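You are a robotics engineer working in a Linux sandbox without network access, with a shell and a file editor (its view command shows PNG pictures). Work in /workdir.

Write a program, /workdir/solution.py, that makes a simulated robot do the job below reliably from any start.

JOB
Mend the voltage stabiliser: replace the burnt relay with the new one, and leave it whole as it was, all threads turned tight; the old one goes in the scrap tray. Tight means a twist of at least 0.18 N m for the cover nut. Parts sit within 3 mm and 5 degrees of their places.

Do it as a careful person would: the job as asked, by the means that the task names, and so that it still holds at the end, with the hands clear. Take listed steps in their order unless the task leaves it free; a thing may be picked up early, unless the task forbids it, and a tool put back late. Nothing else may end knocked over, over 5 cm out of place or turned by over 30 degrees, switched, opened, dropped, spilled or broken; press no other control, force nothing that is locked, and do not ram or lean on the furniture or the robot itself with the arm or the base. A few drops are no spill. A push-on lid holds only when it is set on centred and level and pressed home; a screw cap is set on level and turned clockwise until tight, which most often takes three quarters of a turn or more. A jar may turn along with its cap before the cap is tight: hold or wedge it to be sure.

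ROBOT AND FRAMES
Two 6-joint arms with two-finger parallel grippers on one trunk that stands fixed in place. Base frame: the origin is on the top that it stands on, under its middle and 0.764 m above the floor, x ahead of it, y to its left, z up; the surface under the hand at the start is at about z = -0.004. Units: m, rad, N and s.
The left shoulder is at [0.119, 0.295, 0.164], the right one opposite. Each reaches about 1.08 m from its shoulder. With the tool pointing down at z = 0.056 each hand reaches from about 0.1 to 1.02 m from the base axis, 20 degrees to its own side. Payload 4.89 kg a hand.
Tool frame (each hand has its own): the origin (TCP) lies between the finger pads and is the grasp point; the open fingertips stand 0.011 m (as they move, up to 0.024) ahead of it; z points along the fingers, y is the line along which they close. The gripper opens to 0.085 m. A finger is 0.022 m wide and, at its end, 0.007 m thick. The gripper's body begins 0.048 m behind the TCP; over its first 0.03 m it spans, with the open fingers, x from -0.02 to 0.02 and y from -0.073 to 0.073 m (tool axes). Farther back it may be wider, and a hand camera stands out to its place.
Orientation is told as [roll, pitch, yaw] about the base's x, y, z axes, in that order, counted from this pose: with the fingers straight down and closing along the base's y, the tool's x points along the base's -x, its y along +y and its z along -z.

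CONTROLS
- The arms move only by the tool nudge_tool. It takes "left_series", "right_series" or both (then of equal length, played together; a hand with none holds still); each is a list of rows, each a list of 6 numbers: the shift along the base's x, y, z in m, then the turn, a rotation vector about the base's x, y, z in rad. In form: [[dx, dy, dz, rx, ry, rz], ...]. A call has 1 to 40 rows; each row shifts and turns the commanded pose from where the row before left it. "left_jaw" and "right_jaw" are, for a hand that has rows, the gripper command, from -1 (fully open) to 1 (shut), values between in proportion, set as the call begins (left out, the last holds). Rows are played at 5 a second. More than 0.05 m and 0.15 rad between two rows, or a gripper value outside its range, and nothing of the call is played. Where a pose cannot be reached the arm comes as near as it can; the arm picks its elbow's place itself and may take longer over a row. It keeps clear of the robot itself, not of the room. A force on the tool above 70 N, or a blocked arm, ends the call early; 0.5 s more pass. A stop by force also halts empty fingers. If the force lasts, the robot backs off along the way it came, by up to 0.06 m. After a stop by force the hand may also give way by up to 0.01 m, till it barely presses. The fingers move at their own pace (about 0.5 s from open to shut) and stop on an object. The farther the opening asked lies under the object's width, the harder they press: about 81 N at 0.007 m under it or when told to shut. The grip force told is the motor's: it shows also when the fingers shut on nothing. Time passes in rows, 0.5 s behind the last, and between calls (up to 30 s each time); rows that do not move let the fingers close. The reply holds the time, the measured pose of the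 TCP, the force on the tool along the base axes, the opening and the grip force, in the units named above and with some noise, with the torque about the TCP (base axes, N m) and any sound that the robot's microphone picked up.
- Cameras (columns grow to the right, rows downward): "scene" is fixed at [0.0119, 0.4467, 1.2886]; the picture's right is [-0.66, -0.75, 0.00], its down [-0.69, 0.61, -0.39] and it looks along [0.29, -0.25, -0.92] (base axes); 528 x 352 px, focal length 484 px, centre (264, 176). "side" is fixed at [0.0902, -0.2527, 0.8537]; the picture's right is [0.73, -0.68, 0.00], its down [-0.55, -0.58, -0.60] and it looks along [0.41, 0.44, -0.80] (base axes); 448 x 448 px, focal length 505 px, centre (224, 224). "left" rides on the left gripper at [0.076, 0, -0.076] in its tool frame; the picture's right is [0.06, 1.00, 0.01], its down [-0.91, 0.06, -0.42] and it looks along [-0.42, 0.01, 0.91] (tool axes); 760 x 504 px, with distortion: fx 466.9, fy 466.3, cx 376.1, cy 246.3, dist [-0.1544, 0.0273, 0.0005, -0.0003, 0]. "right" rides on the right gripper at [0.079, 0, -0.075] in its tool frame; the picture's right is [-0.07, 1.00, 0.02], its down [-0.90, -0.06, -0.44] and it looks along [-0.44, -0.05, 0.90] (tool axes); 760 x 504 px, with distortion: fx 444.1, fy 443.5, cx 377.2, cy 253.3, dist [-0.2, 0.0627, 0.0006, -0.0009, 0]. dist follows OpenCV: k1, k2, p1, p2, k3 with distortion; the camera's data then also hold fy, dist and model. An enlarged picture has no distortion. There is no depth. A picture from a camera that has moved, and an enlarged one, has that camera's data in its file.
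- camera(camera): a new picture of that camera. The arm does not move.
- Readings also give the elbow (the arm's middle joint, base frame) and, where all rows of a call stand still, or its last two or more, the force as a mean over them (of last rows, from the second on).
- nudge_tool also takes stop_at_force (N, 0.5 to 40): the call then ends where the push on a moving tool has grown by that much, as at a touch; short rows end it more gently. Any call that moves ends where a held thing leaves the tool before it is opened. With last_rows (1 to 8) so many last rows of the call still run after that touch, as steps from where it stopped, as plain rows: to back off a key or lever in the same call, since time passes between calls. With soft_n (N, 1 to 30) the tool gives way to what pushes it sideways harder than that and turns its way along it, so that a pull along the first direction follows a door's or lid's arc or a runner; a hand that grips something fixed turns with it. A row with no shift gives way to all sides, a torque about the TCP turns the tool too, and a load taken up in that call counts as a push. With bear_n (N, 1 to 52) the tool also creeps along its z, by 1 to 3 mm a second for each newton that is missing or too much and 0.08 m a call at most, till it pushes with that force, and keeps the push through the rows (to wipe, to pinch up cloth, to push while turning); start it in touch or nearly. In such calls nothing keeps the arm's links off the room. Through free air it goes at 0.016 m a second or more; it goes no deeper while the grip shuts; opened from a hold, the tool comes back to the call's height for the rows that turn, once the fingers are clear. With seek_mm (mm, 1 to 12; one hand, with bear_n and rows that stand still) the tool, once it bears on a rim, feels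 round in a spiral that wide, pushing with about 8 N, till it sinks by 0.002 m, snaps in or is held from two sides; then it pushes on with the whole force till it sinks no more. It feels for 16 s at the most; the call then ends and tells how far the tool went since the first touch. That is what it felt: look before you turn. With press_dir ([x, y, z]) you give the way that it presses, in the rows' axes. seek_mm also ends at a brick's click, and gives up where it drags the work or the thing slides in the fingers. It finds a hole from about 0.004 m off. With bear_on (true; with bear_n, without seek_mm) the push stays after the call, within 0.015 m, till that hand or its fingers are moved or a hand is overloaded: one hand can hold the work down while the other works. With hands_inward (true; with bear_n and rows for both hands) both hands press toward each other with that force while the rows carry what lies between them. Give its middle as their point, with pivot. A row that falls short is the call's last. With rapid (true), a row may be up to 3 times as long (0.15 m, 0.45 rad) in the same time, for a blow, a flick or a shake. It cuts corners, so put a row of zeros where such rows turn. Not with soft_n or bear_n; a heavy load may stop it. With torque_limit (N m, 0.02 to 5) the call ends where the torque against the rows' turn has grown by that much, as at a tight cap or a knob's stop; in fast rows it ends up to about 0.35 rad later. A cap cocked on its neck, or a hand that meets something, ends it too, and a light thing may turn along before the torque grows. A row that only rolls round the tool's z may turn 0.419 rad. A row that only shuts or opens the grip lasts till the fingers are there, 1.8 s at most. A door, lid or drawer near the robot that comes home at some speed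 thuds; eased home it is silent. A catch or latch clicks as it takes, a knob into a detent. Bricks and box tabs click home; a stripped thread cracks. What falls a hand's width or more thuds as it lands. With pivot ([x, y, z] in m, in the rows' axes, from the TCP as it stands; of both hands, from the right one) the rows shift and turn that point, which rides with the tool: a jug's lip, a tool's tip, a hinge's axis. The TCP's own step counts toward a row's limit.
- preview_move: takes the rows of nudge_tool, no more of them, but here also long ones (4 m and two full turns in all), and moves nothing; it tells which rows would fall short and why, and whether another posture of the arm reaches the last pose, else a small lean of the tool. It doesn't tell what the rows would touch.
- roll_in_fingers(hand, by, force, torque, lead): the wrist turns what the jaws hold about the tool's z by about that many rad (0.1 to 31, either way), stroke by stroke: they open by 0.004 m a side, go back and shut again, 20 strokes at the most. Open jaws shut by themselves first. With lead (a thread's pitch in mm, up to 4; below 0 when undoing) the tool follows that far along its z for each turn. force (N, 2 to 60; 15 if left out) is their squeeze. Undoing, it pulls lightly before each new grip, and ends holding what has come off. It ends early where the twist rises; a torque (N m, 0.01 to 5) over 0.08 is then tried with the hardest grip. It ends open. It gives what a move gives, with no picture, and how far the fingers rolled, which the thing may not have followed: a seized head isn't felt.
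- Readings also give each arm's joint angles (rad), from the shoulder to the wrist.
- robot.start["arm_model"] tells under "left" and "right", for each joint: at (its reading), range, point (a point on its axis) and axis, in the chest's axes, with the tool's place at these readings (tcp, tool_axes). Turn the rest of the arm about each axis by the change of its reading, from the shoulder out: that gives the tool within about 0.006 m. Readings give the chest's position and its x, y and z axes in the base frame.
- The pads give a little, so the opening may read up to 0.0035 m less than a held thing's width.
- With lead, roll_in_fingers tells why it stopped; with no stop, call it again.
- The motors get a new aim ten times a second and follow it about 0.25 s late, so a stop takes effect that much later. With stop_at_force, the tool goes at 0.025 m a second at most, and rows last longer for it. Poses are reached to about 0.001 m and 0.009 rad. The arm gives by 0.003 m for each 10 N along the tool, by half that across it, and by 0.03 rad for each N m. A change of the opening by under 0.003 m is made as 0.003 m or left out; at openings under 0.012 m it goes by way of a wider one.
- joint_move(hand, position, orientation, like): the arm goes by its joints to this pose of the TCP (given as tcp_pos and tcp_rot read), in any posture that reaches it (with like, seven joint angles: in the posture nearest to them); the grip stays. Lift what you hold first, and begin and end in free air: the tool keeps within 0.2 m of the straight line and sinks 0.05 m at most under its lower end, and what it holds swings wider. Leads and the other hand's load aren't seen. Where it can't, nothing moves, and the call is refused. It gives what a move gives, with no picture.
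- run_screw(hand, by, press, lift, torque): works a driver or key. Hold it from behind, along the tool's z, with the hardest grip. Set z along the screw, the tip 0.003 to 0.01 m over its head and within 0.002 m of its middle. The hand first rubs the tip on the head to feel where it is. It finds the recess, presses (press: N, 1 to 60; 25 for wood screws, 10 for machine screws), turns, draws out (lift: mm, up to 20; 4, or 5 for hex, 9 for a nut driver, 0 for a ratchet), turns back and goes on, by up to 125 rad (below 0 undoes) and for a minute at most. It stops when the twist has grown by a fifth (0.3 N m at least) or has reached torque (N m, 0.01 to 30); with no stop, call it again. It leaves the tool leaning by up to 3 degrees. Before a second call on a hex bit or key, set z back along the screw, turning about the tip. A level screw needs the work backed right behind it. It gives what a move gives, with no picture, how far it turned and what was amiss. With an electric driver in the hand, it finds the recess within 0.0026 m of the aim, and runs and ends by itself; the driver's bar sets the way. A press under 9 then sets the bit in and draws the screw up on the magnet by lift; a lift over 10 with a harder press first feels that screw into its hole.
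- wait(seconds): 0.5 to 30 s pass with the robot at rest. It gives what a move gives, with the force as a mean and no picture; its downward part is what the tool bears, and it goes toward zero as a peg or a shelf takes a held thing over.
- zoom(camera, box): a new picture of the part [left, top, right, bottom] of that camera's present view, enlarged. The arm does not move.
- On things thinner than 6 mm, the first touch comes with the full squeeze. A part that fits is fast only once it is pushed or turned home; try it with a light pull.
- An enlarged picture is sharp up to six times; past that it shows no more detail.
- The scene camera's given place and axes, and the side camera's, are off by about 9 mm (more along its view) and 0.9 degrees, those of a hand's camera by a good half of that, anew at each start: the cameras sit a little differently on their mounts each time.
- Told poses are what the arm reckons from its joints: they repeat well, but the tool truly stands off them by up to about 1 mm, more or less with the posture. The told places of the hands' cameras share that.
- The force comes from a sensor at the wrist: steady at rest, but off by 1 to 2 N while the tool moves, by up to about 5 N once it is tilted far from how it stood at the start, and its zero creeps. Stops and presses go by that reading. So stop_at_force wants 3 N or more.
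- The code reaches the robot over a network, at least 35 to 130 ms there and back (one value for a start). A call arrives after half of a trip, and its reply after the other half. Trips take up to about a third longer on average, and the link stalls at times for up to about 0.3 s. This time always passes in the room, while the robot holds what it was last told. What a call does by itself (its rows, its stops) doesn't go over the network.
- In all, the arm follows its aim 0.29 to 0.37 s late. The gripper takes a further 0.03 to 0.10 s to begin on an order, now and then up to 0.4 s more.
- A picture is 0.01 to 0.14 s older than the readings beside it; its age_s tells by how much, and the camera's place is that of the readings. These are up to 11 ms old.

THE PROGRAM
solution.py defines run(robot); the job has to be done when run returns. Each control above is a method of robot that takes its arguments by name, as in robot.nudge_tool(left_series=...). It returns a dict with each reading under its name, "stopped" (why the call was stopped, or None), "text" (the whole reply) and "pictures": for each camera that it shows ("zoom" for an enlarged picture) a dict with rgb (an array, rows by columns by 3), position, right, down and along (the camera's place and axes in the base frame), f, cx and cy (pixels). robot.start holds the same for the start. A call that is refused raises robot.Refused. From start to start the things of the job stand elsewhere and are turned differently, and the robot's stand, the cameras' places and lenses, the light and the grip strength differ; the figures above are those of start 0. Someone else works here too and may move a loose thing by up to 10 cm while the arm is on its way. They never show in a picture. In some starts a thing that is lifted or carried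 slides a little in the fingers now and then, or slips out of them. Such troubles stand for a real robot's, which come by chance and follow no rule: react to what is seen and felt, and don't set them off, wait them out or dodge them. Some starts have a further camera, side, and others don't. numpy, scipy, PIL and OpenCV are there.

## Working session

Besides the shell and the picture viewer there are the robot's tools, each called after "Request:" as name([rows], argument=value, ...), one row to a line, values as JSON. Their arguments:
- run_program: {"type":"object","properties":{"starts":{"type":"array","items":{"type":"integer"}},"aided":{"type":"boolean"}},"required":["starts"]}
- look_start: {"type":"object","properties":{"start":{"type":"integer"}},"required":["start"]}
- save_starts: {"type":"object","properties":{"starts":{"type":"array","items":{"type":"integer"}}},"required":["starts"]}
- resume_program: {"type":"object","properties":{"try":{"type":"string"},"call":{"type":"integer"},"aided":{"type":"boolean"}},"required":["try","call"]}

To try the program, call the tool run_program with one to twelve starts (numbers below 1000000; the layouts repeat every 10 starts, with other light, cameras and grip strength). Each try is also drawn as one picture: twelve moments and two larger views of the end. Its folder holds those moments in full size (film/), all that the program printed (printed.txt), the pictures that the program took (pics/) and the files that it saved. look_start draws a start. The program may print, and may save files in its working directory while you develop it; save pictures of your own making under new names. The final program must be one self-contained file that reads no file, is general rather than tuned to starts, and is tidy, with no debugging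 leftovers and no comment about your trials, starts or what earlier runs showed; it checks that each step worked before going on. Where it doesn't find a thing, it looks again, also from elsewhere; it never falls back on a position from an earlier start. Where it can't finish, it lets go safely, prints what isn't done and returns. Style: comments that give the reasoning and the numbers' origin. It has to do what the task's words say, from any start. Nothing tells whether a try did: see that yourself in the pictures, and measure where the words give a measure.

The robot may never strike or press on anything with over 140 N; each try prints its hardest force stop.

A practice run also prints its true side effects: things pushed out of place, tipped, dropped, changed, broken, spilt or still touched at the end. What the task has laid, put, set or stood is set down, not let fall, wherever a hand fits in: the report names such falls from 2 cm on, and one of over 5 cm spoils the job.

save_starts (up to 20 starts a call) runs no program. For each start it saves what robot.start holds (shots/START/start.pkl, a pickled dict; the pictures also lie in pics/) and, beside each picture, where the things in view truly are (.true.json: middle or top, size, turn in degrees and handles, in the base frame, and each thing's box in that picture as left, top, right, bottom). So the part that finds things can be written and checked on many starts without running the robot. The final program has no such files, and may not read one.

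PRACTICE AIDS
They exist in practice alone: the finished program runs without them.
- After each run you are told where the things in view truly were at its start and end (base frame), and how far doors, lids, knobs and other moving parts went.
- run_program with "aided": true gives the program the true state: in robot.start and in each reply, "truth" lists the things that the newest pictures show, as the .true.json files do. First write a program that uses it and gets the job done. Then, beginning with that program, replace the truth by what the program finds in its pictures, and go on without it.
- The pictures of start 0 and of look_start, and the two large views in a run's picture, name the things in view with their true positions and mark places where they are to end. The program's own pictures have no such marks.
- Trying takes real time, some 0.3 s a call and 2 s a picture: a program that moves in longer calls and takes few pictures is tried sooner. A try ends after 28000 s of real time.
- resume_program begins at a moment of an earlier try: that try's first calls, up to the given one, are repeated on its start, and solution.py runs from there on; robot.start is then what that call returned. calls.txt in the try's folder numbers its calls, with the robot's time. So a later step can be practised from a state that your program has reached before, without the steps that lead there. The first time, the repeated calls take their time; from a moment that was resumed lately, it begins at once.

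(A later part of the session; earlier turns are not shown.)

```bash
cd /workdir; cat dev/p5_room.py
```

```text
# ------------------------------------------------- keeping clear of things

def finger_boxes(width):
    """Tip, pad, knuckle and link of each finger: their corners in tool axes."""
    half, tip = width / 2, tip_length(width)
    return [box(*ranges) * (1, side, 1) for side in (1, -1) for ranges in (
        ((-0.011, 0.011), (half, half + 0.008), (tip - 0.02, tip)),
        ((-0.011, 0.011), (half, half + 0.014), (tip - 0.04, tip - 0.018)),
        ((-0.02, 0.02), (half, half + 0.031), (tip - 0.058, tip - 0.038)),
        ((-0.02, 0.02), (0, max(0.062, half + 0.031)), (-0.1, tip - 0.058)))]


@functools.cache
def hand_shape(millimetres):
    """The hand at this opening. Its round body, the camera and the block opposite have 6 mm to spare."""
    return solid(3, disc(0, 0, 44, (-300, -80), 8), box((0, 110), (-26, 26), (-130, -79)),
                 box((-62, 0), (-22, 22), (-128, -79)), *[1000 * part for part in finger_boxes(millimetres / 1000)])


@functools.cache
def tube(radius, overhang, length):
    return solid(8, disc(0, 0, radius, (-overhang, length + overhang), 8))


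def bulk(arm, frame, width):
    """The whole arm as things, from its foot to its hand, or None if it can't take this pose."""
    middle, across, link = arm.wrist(frame[:3, 3], frame[:3, 2])
    span = middle - arm.last_link * link - arm.offsets[2] * across - arm.base
    (upper, lower), length = arm.links, np.linalg.norm(span)
    if (np.linalg.norm((middle - arm.base)[:2]) < abs(arm.offsets[2]) + 0.03 or abs(arm.roll(frame)) > 2.92
            or not 0.15 < length < upper + lower - 0.02):
        return None
    angle = np.arccos((upper ** 2 + length ** 2 - lower ** 2) / (2 * upper * length))
    elbow = rot(-angle * across) @ span * upper / length
    joints = [-arm.base[2] * Z, 0 * Z, arm.offsets[0] * across, elbow + arm.offsets[0] * across, elbow + arm.offsets[1] * across,
              span + arm.offsets[1] * across, span + arm.offsets[2] * across, middle - arm.base]
    sizes = (75, 0), (60, 68), (56, 0), (60, 68), (42, 0), (42, 58), (42, 58)  # radius and overhang of each link, mm
    things = []
    for (start, end), size in zip(itertools.pairwise(joints), sizes):
        axes = rot(unit(np.cross(Z, end - start)) * np.arccos(unit(end - start)[2]))
        things.append(Thing("arm", tube(*size, round(1000 * np.linalg.norm(end - start))), pose(arm.base + start, axes)))
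    return things + [Thing("hand", hand_shape(round(1000 * width)), frame)]


# The post between the arms, and a fence just outside their feet: the room's walls may stand that near.
FIXTURES = [Thing("post", solid(8, disc(20, 0, 30, (0, 900), 8), disc(20, 0, 60, (0, 80), 8)), np.eye(4))]
FENCE = np.array([[-0.5, -0.58], [0.85, 0.85]])
MARGIN = 0.02  # from things, on the way; the steps of a way are 0.03 m, so nothing fits in between
SQUEEZE = -0.003  # the last resort near a goal: half of what the shapes have to spare


class Mover:
    """Takes the arms from place to place, clear of each other and of all that has been found."""

    def __init__(self, robot):
        self.robot, self.readings = robot, dict(robot.start)
        self.left, self.right = (Arm(robot, side, self.readings) for side in ("left", "right"))
        self.table, self.things = 0.0, []

    def besides(self, *these):
        return [thing for thing in self.things if thing not in these]

    def obstacles(self, arm, *spared):
        other = self.left if arm is self.right else self.right
        return self.besides(arm.load, *spared) + FIXTURES + (bulk(other, other.pose, other.width) or [])

    def is_clear(self, arm, frame, width, obstacles, margin, floor=0.012, from_itself=0.005):
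        """Whether the arm and its load keep the margin from the obstacles, and this height over the table."""
        parts = bulk(arm, frame, width)
        if parts is None:
            return False
        hand = parts[-1:] + ([arm.load.at(frame @ arm.grip)] if arm.load else [])
        moving = hand + parts[2:-1]
        corners = np.concatenate([part.corners for part in moving])
        return (corners[:, 2].min() > self.table + floor
                and ((FENCE[0] < corners[:, :2]) & (corners[:, :2] < FENCE[1])).all()
                and all(part.gap(other) > margin for part in moving for other in obstacles)
                and all(part.gap(link) > from_itself for part in hand for link in parts[:5]))

    def backed_off(self, arm, frame, width, direction, least):
        """The nearest pose in that direction from which the arm may travel on, or None."""
        obstacles = self.obstacles(arm)
        poses = (shifted(frame, distance * direction) for distance in np.arange(least, 0.3, 0.015))
        return next((frame for frame in poses if self.is_clear(arm, frame, width, obstacles, MARGIN)), None)

    def route(self, arm, stops, width):
        """The straight way, raised only as far as things need it: what slips from the fingers then falls least."""
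        straight, lifts = [arm.aim] + arm.way(stops, 0.03), []
        for frame in straight:
            raised = self.backed_off(arm, frame, width, Z, 0)
            if raised is None:
                return None
            lifts.append(raised[2, 3] - frame[2, 3])
        lifts = ndimage.grey_closing(ndimage.maximum_filter(lifts, 3), 5)
        return [shifted(frame, lift * Z) for frame, lift in zip(straight, lifts)] + stops[-1:]

    def travel(self, arm, goal, width=None, then=()):
        """Goes to the goal, if a clear way leads there and the arm can go on to the poses then."""
        width = arm.width if width is None else width
        if not self.is_clear(arm, goal, width, self.obstacles(arm), MARGIN):
            return False
        for stops in ([goal], [HOME[arm.side], goal]):
            way = self.route(arm, stops, width)
            if way and arm.reaches([*way[:-1:1 + len(way) // 8], goal, *then]):
                if abs(width - arm.width) > 0.002:
                    arm.go(way[0])
                    arm.set_width(width)
                arm.go(*way)
                if np.linalg.norm((arm.pose - goal)[:3, 3]) > 0.008:
                    raise Trouble(f"the {arm.side} hand fell short of its goal")
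                return True
        return False

    def entrance(self, arm, goal, width, spared, margin, floor):
        """The nearest pose over the goal that the arm may travel to, if it has room all the way down; or None."""
        for height in np.arange(0, 0.3, 0.015):
            frame = shifted(goal, height * way_out(goal))
            # The robot halts a hand that comes within 16 mm of its own shoulder.
            if not self.is_clear(arm, frame, width, self.obstacles(arm, *spared), margin, floor, 0.005 + 1.4 * margin):
                return None
            if height > 0.025 and self.is_clear(arm, frame, width, self.obstacles(arm), MARGIN):
                return frame
        return None

    def approach(self, arm, goals, width, spared, margins=(0.012, 0.002, SQUEEZE), floor=0.001):
        """Takes the hand to just over the first of the goals that has room and can be reached; returns that goal."""
        for margin in margins:
            entrances = ((goal, self.entrance(arm, goal, width, spared, margin, floor)) for goal in goals)
            for goal, over in itertools.islice((pair for pair in entrances if pair[1] is not None), 12):
                if self.travel(arm, over, width, then=[goal]):
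                    return goal
        raise Trouble(f"the {arm.side} hand has no room to get there")

    def park(self, arm):
        if np.linalg.norm(arm.aim - HOME[arm.side]) > 0.05 and not self.travel(arm, HOME[arm.side]):
            raise Trouble(f"the {arm.side} arm has no way out")

    def withdraw(self, arm, direction=None):
        """Backs the hand out of close quarters by the shorter way, slowly enough for the robot's own force stop."""
        ways = [direction] if direction is not None else [way_out(arm.aim)] + ([] if arm.load else [-arm.aim[:3, 2]])
        exits = [frame for way in ways if (frame := self.backed_off(arm, arm.aim, arm.width, way, 0.03)) is not None]
        arm.go(min(exits, key=lambda frame: np.linalg.norm(frame - arm.aim), default=shifted(arm.aim, 0.03 * ways[0])), step=0.01)


HOME = {"left": hand_pose((0.45, 0.58, 0.36), 0), "right": hand_pose((0.36, -0.2, 0.36), np.pi / 2)}


def way_out(frame):
    """As straight up as the fingers can go while something lies between them."""
    return unit(Z - frame[2, 1] * frame[:3, 1])
```

```bash
cd /workdir; cat dev/p8_job.py
```

```text
# ------------------------------------------------------------------ the job

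PITCH = 0.00097  # of the stud's thread, as the nut rises on it
LEAD_IN = 0.0054  # the nut sinks this far over the stud's tip before the thread takes
TIGHT = 0.32  # N m; the job asks for 0.18, and the wrist's reading scatters by 0.05
NUT_OPENING = 0.038
AWAY = -1.0  # this roll turns the right hand's camera away from the left arm
# Beside the relay's end of the box, the right hand needs this room to hold the chassis down.
ELBOW_ROOM = solid(8, box((88, 230), (-55, 25), (0, 100)))


class Job(Handler):
    """The steps of the repair. Each looks first, and acts on what it sees; it returns True once it sees
    that its part is done. So a step is simply begun afresh after a slip or a miss."""

    def __init__(self, robot):
        super().__init__(robot)
        self.chassis, self.cover, self.nut = Thing("chassis", CHASSIS), Thing("cover", COVER), Thing("nut", NUT)
        self.old, self.new = Thing("burnt relay", OLD_RELAY), Thing("new relay", NEW_RELAY)
        self.tray = Thing("scrap tray", TRAY)
        self.snapped = self.tight = False
        self.survey_ways = itertools.cycle([False, True])

    # What is where

    def on_chassis(self, point):
        return pose(self.chassis.world(point), self.chassis.frame[:3, :3])

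    def is_closed(self):
        return np.abs(self.cover.corners[:, 2] - self.table - self.cover.scale * (COVER.corners + COVER_SEAT)[:, 2]).max() < 0.0025

    def in_socket(self, relay):
        x, y, z = self.chassis.local(relay.frame[:3, 3]) - SEAT
        return np.hypot(x, y) < 0.004 and z < 0.009 and tilt(relay.frame) < 0.15  # on the rim it stands 11 mm high

    def on_stud(self):
        x, y, z = self.chassis.local(self.nut.frame[:3, 3]) - STUD_TIP
        return np.hypot(x, y) < 0.004 and z < -0.003 and tilt(self.nut.frame) < 0.2

    def nut_gap(self):
        return self.nut.frame[2, 3] - self.cover.world(NUT_SEAT)[2]

    def work_area(self):
        return [self.chassis, Thing("room to work", ELBOW_ROOM, self.chassis.frame)]

    def is_aside(self, thing):
        return (tilt(thing.frame) < 0.1 and thing.frame[2, 3] < self.table + 0.005
                and all(thing.gap(other) > 0.012 for other in self.work_area()))

    def look_over(self, *things):
        """Brings these things' poses up to date; neighbours share their pictures."""
        views, looked_at = [], None
        for thing in things:
            riders = [(relay, inv(self.chassis.frame) @ relay.frame)
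                      for relay in (self.old, self.new) if relay is not thing and self.in_socket(relay)]
            if not (views and np.linalg.norm(thing.mark - looked_at) < 0.1 and self.refit(thing, views)):
                views, looked_at = self.locate(thing), thing.mark
            if thing is self.cover and self.is_closed():
                self.chassis.frame = at_height(thing.frame, self.table)
            if thing is self.nut and tilt(thing.frame) > np.pi / 2:  # its two faces are alike
                thing.frame = thing.frame @ pose(2 * NUT.mark * thing.scale, rot(np.pi * X))
            for relay, seat in riders:
                relay.frame = self.chassis.frame @ seat

    # Common moves

    def free_hands(self):
        """Lets go of whatever is gripped or held down, and sets down whatever is carried."""
        for arm in (self.left, self.right):
            if not arm.holding:
                arm.load = None
            elif not arm.load:
                arm.set_width(arm.width + 0.012)
        for arm in (self.right, self.left) if self.left.load else (self.left, self.right):
            if not self.is_clear(arm, arm.aim, arm.width, self.obstacles(arm), MARGIN / 2):
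                self.withdraw(arm)
            if arm.load:
                self.put_aside(arm)
            if arm is self.left or self.left.load:
                self.park(arm)

    def put_aside(self, arm):
        self.put_on_table(arm, self.besides(arm.load, self.chassis) + self.work_area() + FIXTURES)

    def stand_aside(self, thing):
        """True if the thing stands upright on the table and out of the way; otherwise moves it toward that."""
        if self.is_aside(thing):
            return True
        self.take(self.right, thing, self.any_grasps(self.right, thing, to_right_it=True))
        self.put_aside(self.right)
        return False

    def fetch(self, thing, targets, spared):
        """Takes a standing thing from above to just over one of its targets; returns the hand's goal."""
        arm = self.right

        def rolling(grasp):
            at_target = min(abs(arm.roll(target @ inv(thing.frame) @ grasp)) for target in targets)
            return max(abs(arm.roll(grasp)), at_target)

        # Across its width, the relay shows the camera its contacts; that makes a slide plain to see.
        closings = thing.shape.closings if thing is self.nut else (0, np.pi)
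        self.take(arm, thing, sorted((grasp_of(thing, closing, 0) for closing in closings), key=rolling))
        goals = sorted((target @ inv(arm.grip) for target in targets), key=lambda goal: abs(arm.roll(goal) - AWAY))
        goal = self.approach(arm, goals, arm.width, spared)
        self.check_grip()
        return goal

    # Getting one's bearings

    def take_stock(self, views):
        leaflet = find_leaflet(views, self.table)
        lid = search(Thing("box", COVER_WITH_NUT), views, TABLE_AREA, self.table + COVER_SEAT[2], GROWING, [leaflet])
        print("   box %.2f" % lid.share, lid.scale, check(lid))  # DEV
        if lid.share < SURE:
            raise Trouble("the stabiliser wasn't found")
        for thing in (self.chassis, self.cover, self.nut, self.old, self.new):
            thing.scale = lid.scale
        self.cover.frame, self.chassis.frame = lid.frame, at_height(lid.frame, self.table)
        self.nut.frame, self.old.frame = self.on_chassis(COVER_SEAT + NUT_SEAT), self.on_chassis(SEAT)
        self.tray.frame = self.find_tray(views, TABLE_AREA, [leaflet, lid])
        self.new.frame = search(self.new, views, TABLE_AREA, self.table, SLIDING, [leaflet, lid, self.tray]).frame
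        self.things = [leaflet, self.chassis, self.cover, self.nut, self.old, self.new, self.tray]
        self.clutter = find_clutter(views, TABLE_AREA, self.table, self.things)

    def get_bearings(self):
        self.things = []
        views = self.survey(backward=next(self.survey_ways))
        # The survey only tells the camera's turn. That is enough to find a bare spot to finish the calibration on.
        self.table = calibrate(views, self.table, shift_too=False)
        self.take_stock(views)
        spots = self.bare_spots(self.things + FIXTURES, 0.05)
        room = np.min([thing.distance(spots) for thing in self.besides(self.new)], axis=0)
        merit = np.minimum(room, 0.15) - 0.5 * np.linalg.norm(spots[:, :2] - HOME["right"][:2, 3], axis=1)
        self.calibrate_at(spots[np.argmax(merit)], views)
        self.take_stock(views)
        return True

    def stand_new_relay_up(self):
        self.look_over(self.new)
        return self.stand_aside(self.new)

    # The nut

    def hold_cover(self):
        """The light box would turn with the nut, so the left hand presses on the cover, leaning away from the nut."""
        points = self.cover.world([(x, y, NUT_SEAT[2]) for x, y in ((-0.065, -0.045), (-0.068, -0.025), (0, -0.048))])
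        goals = [pressing(point, heading(self.cover.world(NUT_SEAT) - point) + turn, lean, 0)
                 for lean in (0.75, 0.6) for point in points for turn in (-0.4, 0, -0.8, 0.4, 0.8)]
        self.left.press(self.approach(self.left, goals, 0, [self.cover, self.chassis], margins=(0.018, 0.01)), 20)

    def at_nut(self, roll):
        return self.right.rolled(self.nut.mark + (tip_length(0.025) - NUT.depth) * Z, -Z, roll)

    def reach_for_nut(self):
        goals = [self.at_nut(AWAY + more) for more in (0, 0.7, -0.7)]
        goal = self.approach(self.right, goals, NUT_OPENING, [self.nut, self.cover, self.chassis])
        self.hold_cover()
        self.glance(self.nut)
        if self.right.feel(goal, force=6, step=0.005):
            raise Trouble("the fingers met something on the way to the nut")

    def free_rolls(self):
        """The ends of the roll about the nut within which the camera stays clear of the other hand."""
        arm, obstacles = self.right, self.obstacles(self.right, self.nut, self.cover, self.chassis)
        ends = []
        for limit in (-2.85, 2.85):
            rolls = np.linspace(arm.roll(arm.aim), limit, 20)
            clear = itertools.takewhile(lambda roll: self.is_clear(arm, self.at_nut(roll), NUT_OPENING, obstacles, 0.006), rolls)
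            ends.append([rolls[0], *clear][-1])
        if ends[1] - ends[0] < 1.5:
            raise Trouble("there is no room to turn the nut")
        return ends

    def spin(self, roll, width, **options):
        """Sets the fingers, then rolls about the nut. Rows that only roll may turn 0.419 rad."""
        arm = self.right
        now = arm.roll(arm.aim)
        rolls = np.linspace(now, roll, 2 + int(abs(roll - now) / 0.4))
        return arm.play([arm.aim] * 3 + [self.at_nut(roll) for roll in rolls], width, **options)

    def stroke(self, start, end, width, **options):
        """Turns the nut by one stroke of the wrist, following it along its thread. Rising rolls screw it on."""
        def follow(roll):
            height = first_height + PITCH * (start - roll) / (2 * np.pi)
            self.nut.frame = at_height(self.nut.frame, np.clip(height, self.cover.world(NUT_SEAT)[2], self.thread_top() + 0.001))

        first_height = self.nut.frame[2, 3]
        self.spin(start, NUT_OPENING)
        follow(end)
        stopped = self.spin(end, width, **options)
        follow(self.right.roll(self.right.aim))
        return stopped

    def thread_top(self):
        return self.chassis.world(STUD_TIP)[2] - LEAD_IN

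    def unscrew_nut(self):
        arm, (low, high) = self.right, self.free_rolls()
        for _ in range(int(60 / (high - low))):  # the whole thread takes 41 rad
            self.stroke(high, low, 0)
            if not arm.holding:
                raise Trouble("the fingers lost the nut")
            if self.nut.frame[2, 3] > self.thread_top() - 0.0015:
                grip = inv(self.at_nut(low)) @ self.nut.frame
                if not arm.feel(shifted(arm.aim, 0.008 * Z)):  # a light pull tells whether it has come off
                    arm.grip, arm.load = grip, self.nut
                    return
        raise Trouble("the nut didn't come off")

    def tighten_nut(self, low, high):
        """Turns on in short steps with the hardest grip; tells whether two of them met a tight nut's twist."""
        self.spin(low, NUT_OPENING)
        idle, twists = self.right.read("wrist_torque")[2], []
        for roll in np.arange(low + 0.3, high, 0.3):  # on a seated nut, each step adds about 0.08 N m
            self.spin(roll, 0)
            twists.append(self.right.read("wrist_torque")[2] - idle)  # at once: the pads creep, and the twist fades
            if len(twists) > 1 and not 0.1 < sorted(twists)[-2] < TIGHT:  # a free nut takes 0.06 at most
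                break
        print("   twists", idle, np.round(twists, 2), "gap %.1f" % (1000 * self.nut_gap()))  # DEV
        return sorted(twists)[-2] > 0.22  # weak pads may slip short of TIGHT

    def screw_nut_down(self):
        low, high = self.free_rolls()
        for _ in range(int(80 / (high - low))):
            # In these fast strokes the stop comes late, so the grip is light enough to slip before the thread suffers.
            stopped = self.stroke(low, high, 0.025 * self.nut.scale - 0.0028, torque_limit=0.2)
            if self.nut_gap() < (0.002 if stopped else 0.0001) and self.tighten_nut(low, high):
                self.tight = True
                return
        raise Trouble("the nut didn't get tight")

    def take_nut_off(self):
        self.look_over(*([self.cover] if self.on_stud() else []), self.nut)
        if not self.on_stud():
            return self.stand_aside(self.nut)
        self.reach_for_nut()
        self.unscrew_nut()
        return False

    def put_nut_on(self):
        arm = self.right
        self.look_over(self.cover, self.nut)
        if self.on_stud():
            if self.tight and self.nut_gap() < 0.002:
                return True
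            self.reach_for_nut()
            if self.tight:  # tight, yet not down: it is cocked
                self.tight = False
                return self.unscrew_nut()
        elif self.stand_aside(self.nut):
            targets = [level(*self.chassis.world(STUD_TIP), yaw) for yaw in np.linspace(0, 2 * np.pi, 12, endpoint=False)]
            goal = self.fetch(self.nut, targets, [self.cover, self.chassis])
            self.hold_cover()
            if arm.lower(goal, late=LEAD_IN + 0.006) > -0.004:
                arm.seek()
            if arm.pose[2, 3] - goal[2, 3] > -0.003:
                raise Trouble("the nut didn't find the stud")
            arm.load = None
        else:
            return False
        self.screw_nut_down()
        return False

    # The cover

    def take_cover_off(self):
        self.look_over(self.cover)
        return self.stand_aside(self.cover)

    def put_cover_on(self):
        arm = self.right
        self.look_over(*([self.chassis] if self.is_aside(self.cover) else []), self.cover)
        if self.is_closed():
            return True
        if self.stand_aside(self.cover):
            goal = self.fetch(self.cover, [self.on_chassis(COVER_SEAT)], [self.chassis, self.new])
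            if arm.lower(goal, early=0.02) > 0.003:  # off by 1 mm, it stops 14 mm high
                arm.seek()
            if arm.pose[2, 3] - goal[2, 3] > 0.005:
                raise Trouble("the cover didn't find its place")
            self.release(arm)
        return False

    # The relays

    def pull_old_relay(self):
        """The socket holds harder than the chassis weighs: the right hand holds it down, astride the relay."""
        left, right = self.left, self.right
        edge, yaw = self.chassis.world((0.079, SEAT[1], 0.0196)), heading(-self.chassis.frame[:, 0])
        goals = [pressing(edge, yaw, lean, 0.05) for lean in (0.52, 0.44, 0.6)]
        right.press(self.approach(right, goals, 0.05, [self.chassis, self.old]), 32)
        grip = self.grip(left, self.old, [grasp_of(self.old, 0, slant) for slant in (0.37, 0.33)])
        start, idle = left.aim, left.read("force")[2]
        left.go(shifted(start, 0.028 * Z), step=0.0012)  # the plug's 11 mm, and the arm's give at 50 N
        if idle - left.read("force")[2] > 6 or not left.holding:
            left.feel(start)
            raise Trouble("the burnt relay didn't come out")
        left.grip, left.load = grip, self.old
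        self.withdraw(right)
        self.withdraw(left)

    def scrap_old_relay(self):
        left = self.left
        if not self.in_socket(self.old):
            self.look_over(self.old)
        views = self.look_round(self.tray, 0.33)
        self.tray.frame = self.find_tray(views, self.tray.mark[:2] + [[-0.13], [0.13]], self.besides(self.tray, self.old))
        x, y, z = self.tray.local(self.old.mark)
        if max(abs(x), abs(y)) < 0.045 and z < 0.036:
            return True
        self.look_over(self.chassis)
        if self.in_socket(self.old):
            self.pull_old_relay()
        else:
            self.park(self.right)
            grasps = self.any_grasps(left, self.old, to_right_it=False)
            # The tray may stand so near to the arm's foot that only a leaning hand gets in.
            self.take(left, self.old, sorted(grasps, key=lambda grasp: round(abs(grasp[2, 0] + 0.35), 1)))
        middle = self.tray.mark
        spots = [middle, middle + 0.018 * unit((middle - left.base) * (1, 1, 0))]
        frames = (frame for spot in spots for frame in self.standings(left, [spot], self.table + TRAY_FLOOR))
        self.set_down(left, frames, SQUEEZE)
        return False

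    def plug_new_relay_in(self):
        arm = self.right
        self.look_over(self.chassis, self.new)
        if self.in_socket(self.new):
            if self.snapped and self.new.frame[2, 3] - self.chassis.world(SEAT)[2] < 0.002:
                return True
            # Pads may slide before the plug is home; shut fingertips on its top can't.
            top = self.new.world((0, 0, 0.0434)) + tip_length(0) * Z
            goal = self.approach(arm, [arm.rolled(top, -Z, roll) for roll in (0, 1, -1)], 0, [self.new])
            arm.lower(goal)
            self.snapped = arm.feel(shifted(goal, -0.03 * Z), force=40, step=0.003)
        elif self.stand_aside(self.new):
            seat = self.on_chassis(SEAT)
            goal = self.fetch(self.new, [seat, seat @ level(0, 0, 0, np.pi)], [self.chassis])  # it fits either way round
            if arm.lower(goal, early=0.016) > 0.008:
                arm.seek()
            arm.feel(shifted(arm.aim, -0.03 * Z), force=40)
            self.snapped = "snap" in self.readings["text"]
            if arm.pose[2, 3] - goal[2, 3] > 0.008:
                raise Trouble("the new relay didn't find the socket")
            self.release(arm)
        return False

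    # The whole

    def achieve(self, step):
        """A step takes two rounds, or up to four for a thing that lies awkwardly; the rest are for troubles."""
        failed = False
        for _ in range(10):
            try:
                self.free_hands()
                if failed:
                    self.park(self.right)  # other ways are open from there
                if step():
                    return True
                failed = False
            except Trouble as trouble:
                failed = True
                print(f"Beginning afresh: {trouble}.")
                dump(self)  # DEV
        return False

    def finish(self):
        """Leaves with empty hands, even where no tidy way is left."""
        try:
            self.free_hands()
            self.park(self.right)
        except Trouble:
            for arm in (self.left, self.right):
                with contextlib.suppress(Trouble):
                    if arm.load:
                        arm.feel(at_height(arm.aim, self.table), step=0.005)
                    arm.load = None
                    arm.set_width(arm.width + SPARE)
                    arm.feel(shifted(arm.aim, 0.1 * Z), force=15, step=0.005)


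def run(robot):
    job = Job(robot)
    steps = [("find the things", job.get_bearings),
             ("stand the new relay up", job.stand_new_relay_up),
             ("take the nut off", job.take_nut_off),
             ("take the cover off", job.take_cover_off),
             ("put the burnt relay in the scrap tray", job.scrap_old_relay),
             ("plug the new relay in", job.plug_new_relay_in),
             ("put the cover on", job.put_cover_on),
             ("screw the nut tight", job.put_nut_on)]
    for arm in (job.right, job.left):
        with contextlib.suppress(Trouble):
            arm.go(at_height(arm.aim, 0.38))  # above all that stands on the table, wherever that may be
    while steps and job.achieve(steps[0][1]):
        print("== done:", steps[0][0], job.readings["clock"])  # DEV
        steps.pop(0)
    job.finish()
    print("Not done: " + "; ".join(name for name, _ in steps) + "." if steps else "The stabiliser is mended.")
```

```bash
cd /workdir; cat dev/p6_eyes.py dev/p7_hands.py
```

```text
# ----------------------------------------------------------- finding things

TABLE_AREA = np.array([[0.1, -0.45], [0.65, 0.55]])  # what the survey sees and the arms reach
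SURE = 0.45  # share of a shape's edges that must be there; true fits reach 0.55 to 0.85


class Finder(Mover):
    """Finds things with the right hand's camera."""

    def __init__(self, robot):
        super().__init__(robot)
        self.correction, self.mount = np.eye(4), None

    def snapshot(self):
        arm = self.right
        picture = self.robot.camera(camera="right")["pictures"]["right"]
        view = View(picture, self.correction, [apply(arm.pose, part) for part in finger_boxes(arm.width)])
        self.mount = inv(arm.pose) @ view.frame
        return view

    def survey(self, backward=False):
        """Seven overlapping pictures of the whole table, from above all that stands on it."""
        ends, yaw = ((-0.22, 0.26), -np.pi / 2) if backward else ((0.2, -0.34), np.pi / 2)
        views = [self.snapshot() for y in np.linspace(*ends, 7)
                 if self.travel(self.right, hand_pose((0.42, y, 0.38), yaw), OPEN)]
        if len(views) < 4:
            raise Trouble("the table couldn't be looked over")
        return views

    def look_from(self, point, distance, yaw, lean, screens):
        """A picture with the point a little above its middle, clear of the fingers; None if there is no such view."""
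        frame = hand_pose(point, yaw, lean)
        camera = frame @ self.mount
        eye = point - distance * unit(camera[:3, 2] - 0.12 * camera[:3, 1])
        if any(thing.shape.hides(thing.local([point]), thing.local(eye))[0] for thing in screens):
            return None
        return self.snapshot() if self.travel(self.right, shifted(frame, eye - camera[:3, 3]), OPEN) else None

    def look_at(self, point, stances, spared=()):
        """Pictures from about these stances: distance, turn from the arm's own side, and lean."""
        outward = heading(point - self.right.base) + 0.25
        screens = [thing for thing in self.obstacles(self.right, *spared)
                   if thing.shape.radius > 0.05 and thing.distance([point])[0] > 0]
        views = []
        for distance, turn, lean in stances[::1 if self.right.roll(self.right.aim) > 0 else -1]:
            tries = (self.look_from(point, distance * farther, outward + turn + more_turn, lean + more_lean, screens)
                     for farther in (1, 1.3, 1.7) for more_lean in (0, -0.35, 0.3) for more_turn in (0, 0.5, -0.5))
            views += itertools.islice(filter(None, tries), 1)
        if len(views) < 2:
            raise Trouble("the camera couldn't get a view")
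        return views

    def look_round(self, thing, distance=None):
        distance = distance or 0.15 + 0.6 * thing.shape.radius
        return self.look_at(thing.mark, [(distance, turn, 0.1) for turn in (-1.9, 0, 1.9)], [thing])

    def calibrate_at(self, spot, survey):
        """The camera sits some 5 mm and 0.5 degrees off its told place, and the fits allow only 0.6 mm."""
        stances = (0.19, -2.3, -0.1), (0.22, -1.3, 0.1), (0.18, -0.4, -0.35), (0.26, 0.5, -0.3), (0.18, 1.1, 0.15), (0.2, 2.2, 0.1)
        self.table = calibrate(survey[::2] + self.look_at(spot, stances), self.table)

    def searched(self, thing, views, area):
        others = self.besides(thing)
        found = [search(thing, views, area, self.table, freedom, others) for freedom in (SLIDING, FREE)]
        return max(found, key=lambda guess: guess.evidence)

    def refit(self, thing, views):
        """Takes over the thing's pose from these pictures, if it is plainly at or near its last place."""
        others = self.besides(thing)
        found = settled(best_fit([thing], views, FREE, others), views, self.table, others)
        print("   refit", thing.name, "%.2f %.0f" % (found.share, found.evidence), check(found))  # DEV
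        # A faint outline, as of the dark relay in the tray, will do just where it was expected.
        if found.evidence > 5 and (found.share > SURE or np.abs(found.corners - thing.corners).max() < 0.004):
            thing.frame = found.frame
            return True
        return False

    def locate(self, thing):
        """Looks where the thing was; if it has gone, round that place, then over the whole table from both ends."""
        last_seen = thing.at(thing.frame)
        nearby = np.clip(thing.mark[:2] + [[-0.15], [0.15]], *TABLE_AREA)
        views = self.look_round(thing)
        for widen in (lambda: (views, nearby), lambda: (self.look_round(last_seen, 0.33), nearby),
                      lambda: (self.survey(), TABLE_AREA), lambda: (self.survey(backward=True), TABLE_AREA), None):
            if self.refit(thing, views):
                return views
            if widen:
                guess = self.searched(thing, *widen())
                print("   searched", thing.name, "%.2f %.0f" % (guess.share, guess.evidence), check(guess))  # DEV
                if guess.evidence > 0:
                    thing.frame = guess.frame
                    views = self.look_round(thing)
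        thing.frame = last_seen.frame
        raise Trouble(f"the {thing.name} wasn't found")

    def glance(self, thing):
        """A last look from just above: someone may have moved the thing while the arm was on its way."""
        found = fit(thing, [self.snapshot()], SLIDING, self.besides(thing))
        print("   glance", thing.name, "%.2f %.0f" % (found.share, found.evidence), check(found))  # DEV
        if found.evidence < -2 or np.linalg.norm(found.mark - thing.mark) > 0.003:
            raise Trouble(f"the {thing.name} is no longer where it was")

    def check_grip(self):
        """What is carried may slide between the pads. One picture shows that only across its line of sight."""
        arm, view = self.right, self.snapshot()
        across = unit(np.cross(arm.load.mark - view.place, arm.pose[:3, 1]))
        found = fit(arm.load, [view], np.array([[*across, 0, 0, 0, 0]]))
        print("   grip", arm.load.name, "%.2f %.0f moved %.1f" % (found.share, found.evidence, 1000 * (found.mark - arm.load.mark) @ across), "was", check(arm.load))  # DEV
        if found.evidence < 0 or np.linalg.norm(found.mark - arm.load.mark) > 0.002:
            raise Trouble(f"the {arm.load.name} slid in the fingers")

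    def find_tray(self, views, area, others):
        outline, likeness = rough_search(Thing("tray", TRAY_OUTLINE), views, area, self.table, SLIDING, others)[0]
        print("   tray %.2f" % likeness, check(outline))  # DEV
        if likeness < 0.4:
            raise Trouble("the scrap tray wasn't found")
        return outline.frame


# -------------------------------------------------- picking up, setting down

STEEPEST = np.radians(59)  # leaning farther, the hand's body would meet the table
# Grips about the closing line: square to a face, or slanting so that a quarter turn in the air is possible.
SLANTS = np.radians([face + slant for face in (0, 90, 180, 270) for slant in (0, 20, -20, 35, -35, 45)])
SPARE = 0.018  # the fingers open this much wider than what they take
PARKING_AREA = np.array([[0.18, -0.34], [0.56, 0.3]])


def lean_of(hand):
    return np.pi - tilt(hand)


def width_across(thing, hand):
    return np.ptp(thing.world(thing.shape.first_part) @ hand[:3, 1])


def lowest_tip(hand, width):
    return apply(hand, np.concatenate(finger_boxes(width)))[:, 2].min()


def grasp_of(thing, closing, slant):
    """The hand's pose round the thing's first part; without slant it comes from the thing's own top."""
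    hand = pose(thing.mark, thing.frame[:3, :3]) @ hand_pose((0, 0, 0), closing, slant)
    width = width_across(thing, hand)
    hand = shifted(hand, (thing.shape.depth - tip_length(width)) * hand[:3, 2])
    # Slanting fingertips grip a little higher, to stay off what the thing lies on.
    too_low = thing.corners[:, 2].min() + 0.001 - lowest_tip(hand, width)
    return shifted(hand, np.clip(too_low, 0, 0.003) * way_out(hand))


def ups(thing, hand):
    """The directions that may point up when the thing is set down from this grasp, the most upright first.
    The hand's body and camera must stay off the table."""
    body = apply(hand, [corner for corner in hand_shape(0).corners if corner[2] < 0])
    axes = sorted([*thing.frame[:3, :3].T, *-thing.frame[:3, :3].T], key=lambda up: up @ hand[:3, 2])
    slanting = [up for up in axes[1:] if -up @ hand[:3, 2] > np.cos(STEEPEST) and min(body @ up) > min(thing.corners @ up)]
    return sorted(axes[:1] + slanting, key=lambda up: -round(up @ thing.frame[:3, 2]))


def pressing(point, yaw, lean, width):
    """The leaning hand's pose with the lowest edge of its fingertips at the point."""
    return hand_pose(point, yaw, lean) @ pose((-0.011, 0, -tip_length(width)))


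class Handler(Finder):
    """Picks things up and sets them down."""

    def __init__(self, robot):
        super().__init__(robot)
        self.clutter = np.zeros((0, 3))

    def grip(self, arm, thing, grasps):
        """Shuts the fingers on the thing, by the first grasp that has room; returns the thing's pose in the hand."""
        opening = max(width_across(thing, grasp) for grasp in grasps) + SPARE
        grasp = self.approach(arm, grasps, opening, [thing])
        if arm is self.right:
            self.glance(thing)
        if arm.feel(grasp, force=6, step=0.005):
            raise Trouble(f"the fingers met something on the way to the {thing.name}")
        arm.set_width(0)
        # The pads give, so the opening reads up to 3.5 mm short.
        if not -0.0045 < arm.width - width_across(thing, grasp) < 0.002:
            raise Trouble(f"the fingers didn't get the {thing.name}")
        # Shutting squares and centres the thing; along the pads it stays where the hand really came to.
        miss = apply(inv(arm.pose), thing.mark) - apply(inv(grasp), thing.mark)
        return shifted(inv(grasp) @ thing.frame, miss * (1, 0, 1))

    def take(self, arm, thing, grasps):
        arm.grip, arm.load = self.grip(arm, thing, grasps), thing
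        # The hollow cover must leave along its walls, even if it lies askew.
        self.withdraw(arm, thing.frame[:3, 2] if thing.shape is COVER else None)

    def any_grasps(self, arm, thing, to_right_it):
        """All grasps, the easiest first; or those first that bring the thing nearest to standing upright."""
        def effort(grasp):
            up = ups(thing, grasp)[0]
            righting = 2 * up @ grasp[:3, 2] - 10 * up @ thing.frame[:3, 2]
            return lean_of(grasp) ** 2 + 0.01 * arm.roll(grasp) ** 2 + to_right_it * righting

        slants = [0] if thing.shape is COVER else SLANTS
        grasps = [grasp_of(thing, closing, slant) for closing in thing.shape.closings for slant in slants]
        grasps = sorted((grasp for grasp in grasps if lean_of(grasp) < STEEPEST), key=effort)
        if not grasps:
            raise Trouble(f"the {thing.name} lies so that it can't be gripped")
        return grasps

    def release(self, arm):
        arm.load = None
        arm.set_width(arm.width + SPARE)
        self.withdraw(arm)

    def standings(self, arm, spots, height):
        """Poses of the load at these spots, nearest first. A little chance keeps a bad choice from recurring."""
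        thing = arm.load
        choices = sorted(itertools.product(spots, np.linspace(-np.pi, np.pi, 12, endpoint=False)), key=lambda choice:
                         np.linalg.norm(choice[0][:2] - thing.mark[:2]) + 0.02 * (abs(choice[1]) + RANDOM.random()))
        for up in ups(thing, arm.pose):
            about_mark = pose(-thing.mark) @ righted(thing, up)
            # Slanting fingers may reach a few millimetres lower than a flat nut does.
            z = height - min(thing.at(about_mark).corners[:, 2].min(), lowest_tip(about_mark @ inv(arm.grip), arm.width))
            yield from (level(*spot[:2], z, yaw) @ about_mark for spot, yaw in choices)

    def set_down(self, arm, frames, margin):
        goal = self.approach(arm, (frame @ inv(arm.grip) for frame in frames), arm.width, (), [margin], floor=-0.001)
        if arm.lower(goal, late=0.012) > 0.022:  # what has slid in the fingers touches early, but not that early
            raise Trouble(f"the {arm.load.name} came down on something")
        self.release(arm)

    def bare_spots(self, avoided, room):
        xs, ys = (np.arange(low, high, 0.02) for low, high in PARKING_AREA.T)
        spots = np.array(list(itertools.product(xs, ys, [self.table + 0.01])))
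        spots = spots[np.min([thing.distance(spots) for thing in avoided], axis=0) > room]
        return spots[cdist(spots, self.clutter).min(axis=1, initial=1) > 0.04]

    def put_on_table(self, arm, avoided):
        """Sets the load down at the nearest bare spot that leaves room to take it up again."""
        def has_room(thing):
            return (all(thing.gap(other) > 0.04 for other in avoided) and thing.distance(self.clutter).min(initial=1) > 0.005
                    and any(self.entrance(arm, grasp, 0.06, (), 0.02, floor=-0.1) is not None
                            for grasp in self.any_grasps(arm, thing, to_right_it=arm is self.right)[:2]))

        frames = self.standings(arm, self.bare_spots(avoided, 0.05), self.table)
        self.set_down(arm, (frame for frame in frames if has_room(arm.load.at(frame))), 0.025)
```

```bash
cd /workdir; cat dev/p3_model.py dev/p2_view.py
```

```text
# ------------------------------------------------------------------ shapes

# How a part stands out from what lies round it: weights for the relative steps in red, green, blue.
DARK, WARM, BRASS, PLAIN = (-0.8, -0.8, -0.8), (2.0, 0.0, -2.0), (1.2, 0.6, 0.0), (0.0, 0.0, 0.0)


def box(xs, ys, zs, radius=0.0):
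    """The corners of a box; rounded edges become chamfers that touch the rounding."""
    corners = np.array(list(itertools.product(xs, ys, zs)), float)
    inward = 0.586 * radius * np.sign(corners.mean(axis=0) - corners)
    return np.concatenate([corners + inward * (1 - axis) for axis in np.eye(3)])


def disc(x, y, radius, zs, sides=12):
    angles = np.linspace(0, 2 * np.pi, sides, endpoint=False)
    reach = radius / np.cos(np.pi / sides)
    return np.array([(x + reach * np.cos(a), y + reach * np.sin(a), z) for a in angles for z in zs])


class Shape:
    """Convex parts, given as (corners in mm, colour). The first part catches the eye, and is gripped."""

    def __init__(self, spacing, *parts, rests=((0, 0, 0),), lookalikes=(), closings=(), depth=0.0):
        faces, edges = [], []
        for corners, colour in parts:
            hull = ConvexHull(corners / 1000)
            faces.append(np.unique(hull.equations.round(7), axis=0))
            normals = hull.equations[:, :3]
            size = np.ptp(corners, axis=0).max()
            edges += [(size, *hull.points[np.delete(hull.simplices[i], k)], normals[i], normals[j], colour)
                      for (i, k), j in np.ndenumerate(hull.neighbors) if i < j and normals[i] @ normals[j] < 0.999]

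        def along_edges(millimetres):
            """Rows of place, the two faces' normals and colour. Finer parts are left out."""
            return np.array([(a + (b - a) * (n + 0.5) / count, *rest) for size, a, b, *rest in edges if size > millimetres
                             for count in [int(np.linalg.norm(b - a) * 1000 / millimetres + 0.7)] for n in range(count)])

        self.samples, self.few_samples = along_edges(spacing), along_edges(4 * spacing)
        self.faces = np.concatenate(faces)
        self.first_faces = np.cumsum([0] + [len(part) for part in faces[:-1]])
        self.corners = np.unique(np.concatenate([corners for corners, _ in parts]), axis=0) / 1000
        self.skeleton = np.concatenate([self.corners, self.few_samples[:, 0]])
        self.first_part, self.colour = parts[0][0] / 1000, parts[0][1]
        self.mark, sizes = self.first_part.mean(axis=0), np.ptp(self.first_part, axis=0)
        self.mark_length, self.mark_width = sizes[0], np.median(sizes)
        self.radius = np.linalg.norm(self.corners - self.mark, axis=1).max()
        self.rests = rot(np.array(rests) * np.pi / 2)  # the faces that it can lie on, as quarter turns
        self.lookalikes = lookalikes  # turns about the first part that change its outline but little
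        self.closings = np.radians(closings)  # lines along which the fingers may close, as turns of y about z
        self.depth = depth / 1000  # how far the fingertips reach past the first part's middle

    def heights(self, points):
        return points @ self.faces[:, :3].T + self.faces[:, 3]

    def distance(self, points):
        """Never more than the true distance to the nearest part; negative inside."""
        return np.maximum.reduceat(self.heights(points), self.first_faces, axis=1).min(axis=1)

    def hides(self, points, eye):
        """Clips each line of sight against each part, shrunk a little so that it spares its own edges."""
        start, end = self.heights(points) + 0.0002, self.heights(eye) + 0.0002
        crossing = start / (start - end + 1e-12)
        enter = np.where(start > 0, np.where(start > end, crossing, 2), 0)
        leave = np.where((start <= 0) & (end > 0), crossing, 1)
        return (np.maximum.reduceat(enter, self.first_faces, axis=1)
                < np.minimum.reduceat(leave, self.first_faces, axis=1)).any(axis=1)


# The parts, in mm, as triangulated from enlarged pictures; all of them scale with the box.
# Box axes: x toward the relay, y toward the stud, z up from the table (the cover's: from its rim).
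SEAT, STUD_TIP, COVER_SEAT = np.array([[43.5, -14.5, 21.7], [0, 40.3, 91.5], [0, 0, 6.4]]) / 1000  # on the chassis
NUT_SEAT = np.array([0, 40.3, 73.7]) / 1000  # on the cover
CHASSIS = Shape(
    4,
    (box((-57.9, -26.9), (-32.2, 20.2), (29.3, 56.5), 5), WARM),  # coil
    (box((-69.1, -15.7), (-17.2, 5.2), (19.6, 65.6)), PLAIN),  # core
    (box((-88.7, 88.7), (-66.7, 66.7), (5.4, 5.9)), PLAIN),  # rim
    (box((-82.1, 82.1), (-59.9, 59.9), (6.4, 17.6)), PLAIN),  # step that the cover fits round
    (box((-80.6, 80.6), (-58.4, 58.4), (19.5, 19.6)), PLAIN),  # plate
    (box((11.5, 75.4), (-48.5, 50.2), (19.6, 20.5)), PLAIN),  # circuit board
    (box((27, 60), (-33.8, 4.8), (20.7, 32.7)), PLAIN),  # socket
    (box((32.5, 54.5), (-28.4, -0.6), (32.7, 32.75)), PLAIN),  # its mouth
    (disc(0, 40.3, 2.8, (19.6, 91.2)), PLAIN),  # stud
    (disc(60.5, 37.3, 6.4, (20.7, 37.5)), PLAIN),  # capacitors
    (disc(38.4, 38.5, 4.4, (20.7, 32)), PLAIN),
    lookalikes=[rot(np.pi * Z)])
COVER_PARTS = (
    (box((-38.1, 38.1), (-12.4, 0.5), (86, 98.1), 2), DARK),  # handle, and its two posts
    (box((-38.1, -27.6), (-12.4, 0.4), (73.7, 86)), DARK),
    (box((27.6, 38.1), (-12.4, 0.4), (73.7, 86)), DARK),
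    (box((-85.5, 85.5), (-63.5, 63.5), (0, 73.7)), PLAIN))
COVER = Shape(4, *COVER_PARTS, (disc(0, 40.3, 4.2, (73.7, 73.75)), DARK),
              lookalikes=[rot(np.pi * Z)], closings=(0, 180), depth=13)
COVER_WITH_NUT = Shape(4, (disc(0, 40.3, 12.5, (73.7, 90.3), 16), DARK), *COVER_PARTS)
NUT = Shape(2.5, (disc(0, 0, 12.5, (0, 16.4), 24), DARK), (disc(0, 0, 3.1, (16.4, 16.45)), PLAIN),
            (disc(0, 0, 3.1, (-0.05, 0)), PLAIN), rests=[(0, 0, 0), (0, 1, 0)], closings=range(0, 360, 30), depth=5.2)
NEW_RELAY, OLD_RELAY = (
    Shape(2.5, (box((-13.3, 13.3), (-16.3, 16.3), (11.5, 43.4), 1.5), colour),
          (box((-10.2, 10.2), (-13.2, 13.2), (0, 11.5)), DARK),  # plug, and its contacts
          *[(box(xs, (y - 2.05, y + 2.05), (2.6, 9.8)), BRASS) for xs in ((-10.8, -10.7), (10.7, 10.8)) for y in (-7.7, 0, 7.7)],
          rests=[(0, 0, 0), (0, 1, 0), (1, 0, 0), (2, 0, 0)], lookalikes=Rotation.create_group("O").as_matrix(),
          closings=(0, 90, 180, 270), depth=9.5)
    for colour in (WARM, DARK))
TRAY_OUTLINE = Shape(4, (box((-65, 65), (-55, 55), (0, 30), 3), WARM))


def solid(spacing, *parts):
    """A shape that is only kept clear of."""
    return Shape(spacing, *[(part, PLAIN) for part in parts])


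# Trays differ by 10 mm either way and are nearly square, so the walls are drawn square and thick.
TRAY_FLOOR = 0.004
TRAY = solid(4, box((-46, 46), (-46, 46), (0, 1)),
             *[box((46, 72), (-72, 72), (0, 33)) @ rot(n * np.pi / 2 * Z) for n in range(4)])


class Thing:
    """A shape somewhere in the room."""

    def __init__(self, name, shape, frame=None, scale=1.0):
        self.name, self.shape, self.frame, self.scale = name, shape, frame, scale
        self.share = self.evidence = 0.0  # how well pictures bear this pose out; see fit

    def at(self, frame, scale=None):
        return Thing(self.name, self.shape, frame, scale or self.scale)

    def world(self, points):
        return apply(self.frame, np.asarray(points) * self.scale)

    def local(self, points):
        return apply(inv(self.frame), points) / self.scale

    @property
    def mark(self):
        return self.world(self.shape.mark)

    @property
    def corners(self):
        return self.world(self.shape.corners)

    def distance(self, points):
        return self.shape.distance(self.local(points)) * self.scale

    def gap(self, other):
        """The room between two things, or less; exact enough only where they are near each other."""
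        apart = np.linalg.norm(self.mark - other.mark) - self.shape.radius - other.shape.radius
        if apart > 0.06:
            return apart
        return min(a.distance(b.world(b.shape.skeleton)).min() for a, b in ((self, other), (other, self)))


# ---------------------------------------------------------------- pictures

class View:
    """A picture without lens distortion, with the place that it was taken from."""

    def __init__(self, picture, correction, fingers=()):
        self.told = pose(picture["position"], Rotation.from_matrix(
            np.column_stack([picture["right"], picture["down"], picture["along"]])).as_matrix())
        self.correction = correction  # shared by all views of a camera; calibration fills it in
        rgb = np.ascontiguousarray(picture["rgb"], np.uint8)
        self.f, self.centre = float(picture["f"]), np.array([picture["cx"], picture["cy"]], float)
        self.valid = np.ones(rgb.shape[:2], np.uint8)
        if "dist" in picture:
            lens = np.array([[self.f, 0, self.centre[0]], [0, picture["fy"], self.centre[1]], [0, 0, 1]])
            self.centre += (50, 20)  # undoing a barrel distortion widens the picture
            ideal = np.array([[self.f, 0, self.centre[0]], [0, self.f, self.centre[1]], [0, 0, 1]])
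            maps = cv2.initUndistortRectifyMap(lens, np.array(picture["dist"], float), None, ideal,
                                               (rgb.shape[1] + 100, rgb.shape[0] + 40), cv2.CV_32FC1)
            rgb = cv2.remap(rgb, *maps, cv2.INTER_CUBIC, borderMode=cv2.BORDER_REPLICATE)
            self.valid = cv2.remap(self.valid, *maps, cv2.INTER_NEAREST)
        self.rgb, self.layers = rgb, {}
        for corners in fingers:
            outline = cv2.convexHull(self.project(corners).astype(np.int32))
            cv2.fillConvexPoly(self.valid, outline, 0)
        self.valid = cv2.erode(self.valid, np.ones((7, 7), np.uint8), borderValue=0)

    @property
    def frame(self):
        return self.told @ self.correction

    @property
    def place(self):
        return self.frame[:3, 3]

    def project(self, points):
        local = apply(inv(self.frame), points)
        return self.centre + self.f * local[..., :2] / np.maximum(local[..., 2:], 0.01)

    def rays(self, pixels):
        flat = (pixels - self.centre) / self.f
        return unit(np.column_stack([flat, np.ones(len(flat))]) @ self.frame[:3, :3].T)

    def on_level(self, pixels, z):
        rays = self.rays(pixels)
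        return self.place + rays * (z - self.place[2]) / rays[:, 2:]

    def blurred(self, halvings):
        """The picture at 1 / 2 ** halvings of its size. The offset keeps the grain in black parts from counting."""
        if halvings not in self.layers:
            self.layers[halvings] = (cv2.pyrDown(self.blurred(halvings - 1)) if halvings else
                                     cv2.GaussianBlur(self.rgb.astype(np.float32) + 12, (0, 0), 0.6))
        return self.layers[halvings]

    def features(self):
        """SIFT points. Dividing by the local brightness brings out the table's speckle in shadows too."""
        grey = self.rgb.mean(axis=2, dtype=np.float32) + 10
        even = np.clip(128 + 250 * np.log(grey / cv2.GaussianBlur(grey, (0, 0), 12)), 0, 255)
        points, codes = cv2.SIFT_create(2500, contrastThreshold=0.02).detectAndCompute(even.astype(np.uint8), self.valid)
        return np.array([point.pt for point in points]).reshape(-1, 2) - 0.25, codes


def matches(first, second):
    """Pixels in two views that show the same spots."""
    (pixels_a, codes_a), (pixels_b, codes_b) = first.features, second.features
    pairs = [(best.queryIdx, best.trainIdx) for best, rival in cv2.BFMatcher().knnMatch(codes_a, codes_b, k=2)
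             if best.distance < 0.75 * rival.distance]
    a, b = np.array(pairs, int).reshape(-1, 2).T
    return pixels_a[a], pixels_b[b]


def triangulate(first, pixels_a, second, pixels_b):
    """Where pairs of rays come nearest to each other, and how near."""
    a, b, base = first.rays(pixels_a), second.rays(pixels_b), second.place - first.place
    cos = np.sum(a * b, axis=1)
    near_a = first.place + a * ((a @ base - cos * (b @ base)) / (1 - cos ** 2 + 1e-9))[:, None]
    near_b = second.place + b * ((cos * (a @ base) - b @ base) / (1 - cos ** 2 + 1e-9))[:, None]
    return (near_a + near_b) / 2, np.linalg.norm(near_a - near_b, axis=1)


def calibrate(views, table, shift_too=True):
    """Corrects the camera's place on the hand till all views agree on the table's speckles; returns its height."""
    found = []
    for first, second in itertools.combinations(views, 2):
        a, b = matches(first, second)
        near = np.linalg.norm(first.on_level(a, table) - second.on_level(b, table), axis=1) < 0.04
        found.append((first, a[near], second, b[near]))
    if sum(len(a) >= 10 for _, a, _, _ in found) < 5:
        raise Trouble("too few pictures of the table matched each other")
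    correction = views[0].correction

    def misses(guess):
        correction[:] = pose(guess[:3] * shift_too, rot(guess[3:6]))
        return np.concatenate([(first.on_level(a, guess[6]) - second.on_level(b, guess[6]))[:, :2].ravel()
                               for first, a, second, b in found])

    guess = np.r_[np.zeros(6), table]
    for width in (0.004, 0.001, 0.0004):
        guess = least_squares(misses, guess, loss="cauchy", f_scale=width, x_scale=0.01).x
    print("   calibration", (guess * 1000).round(1), np.mean(np.abs(misses(guess)) < 0.0006).round(2), [len(f[1]) for f in found])  # DEV
    if np.mean(np.abs(misses(guess)) < 0.0006) < 0.4:
        correction[:] = np.eye(4)
        raise Trouble("the pictures of the table disagreed")
    return guess[6]
```

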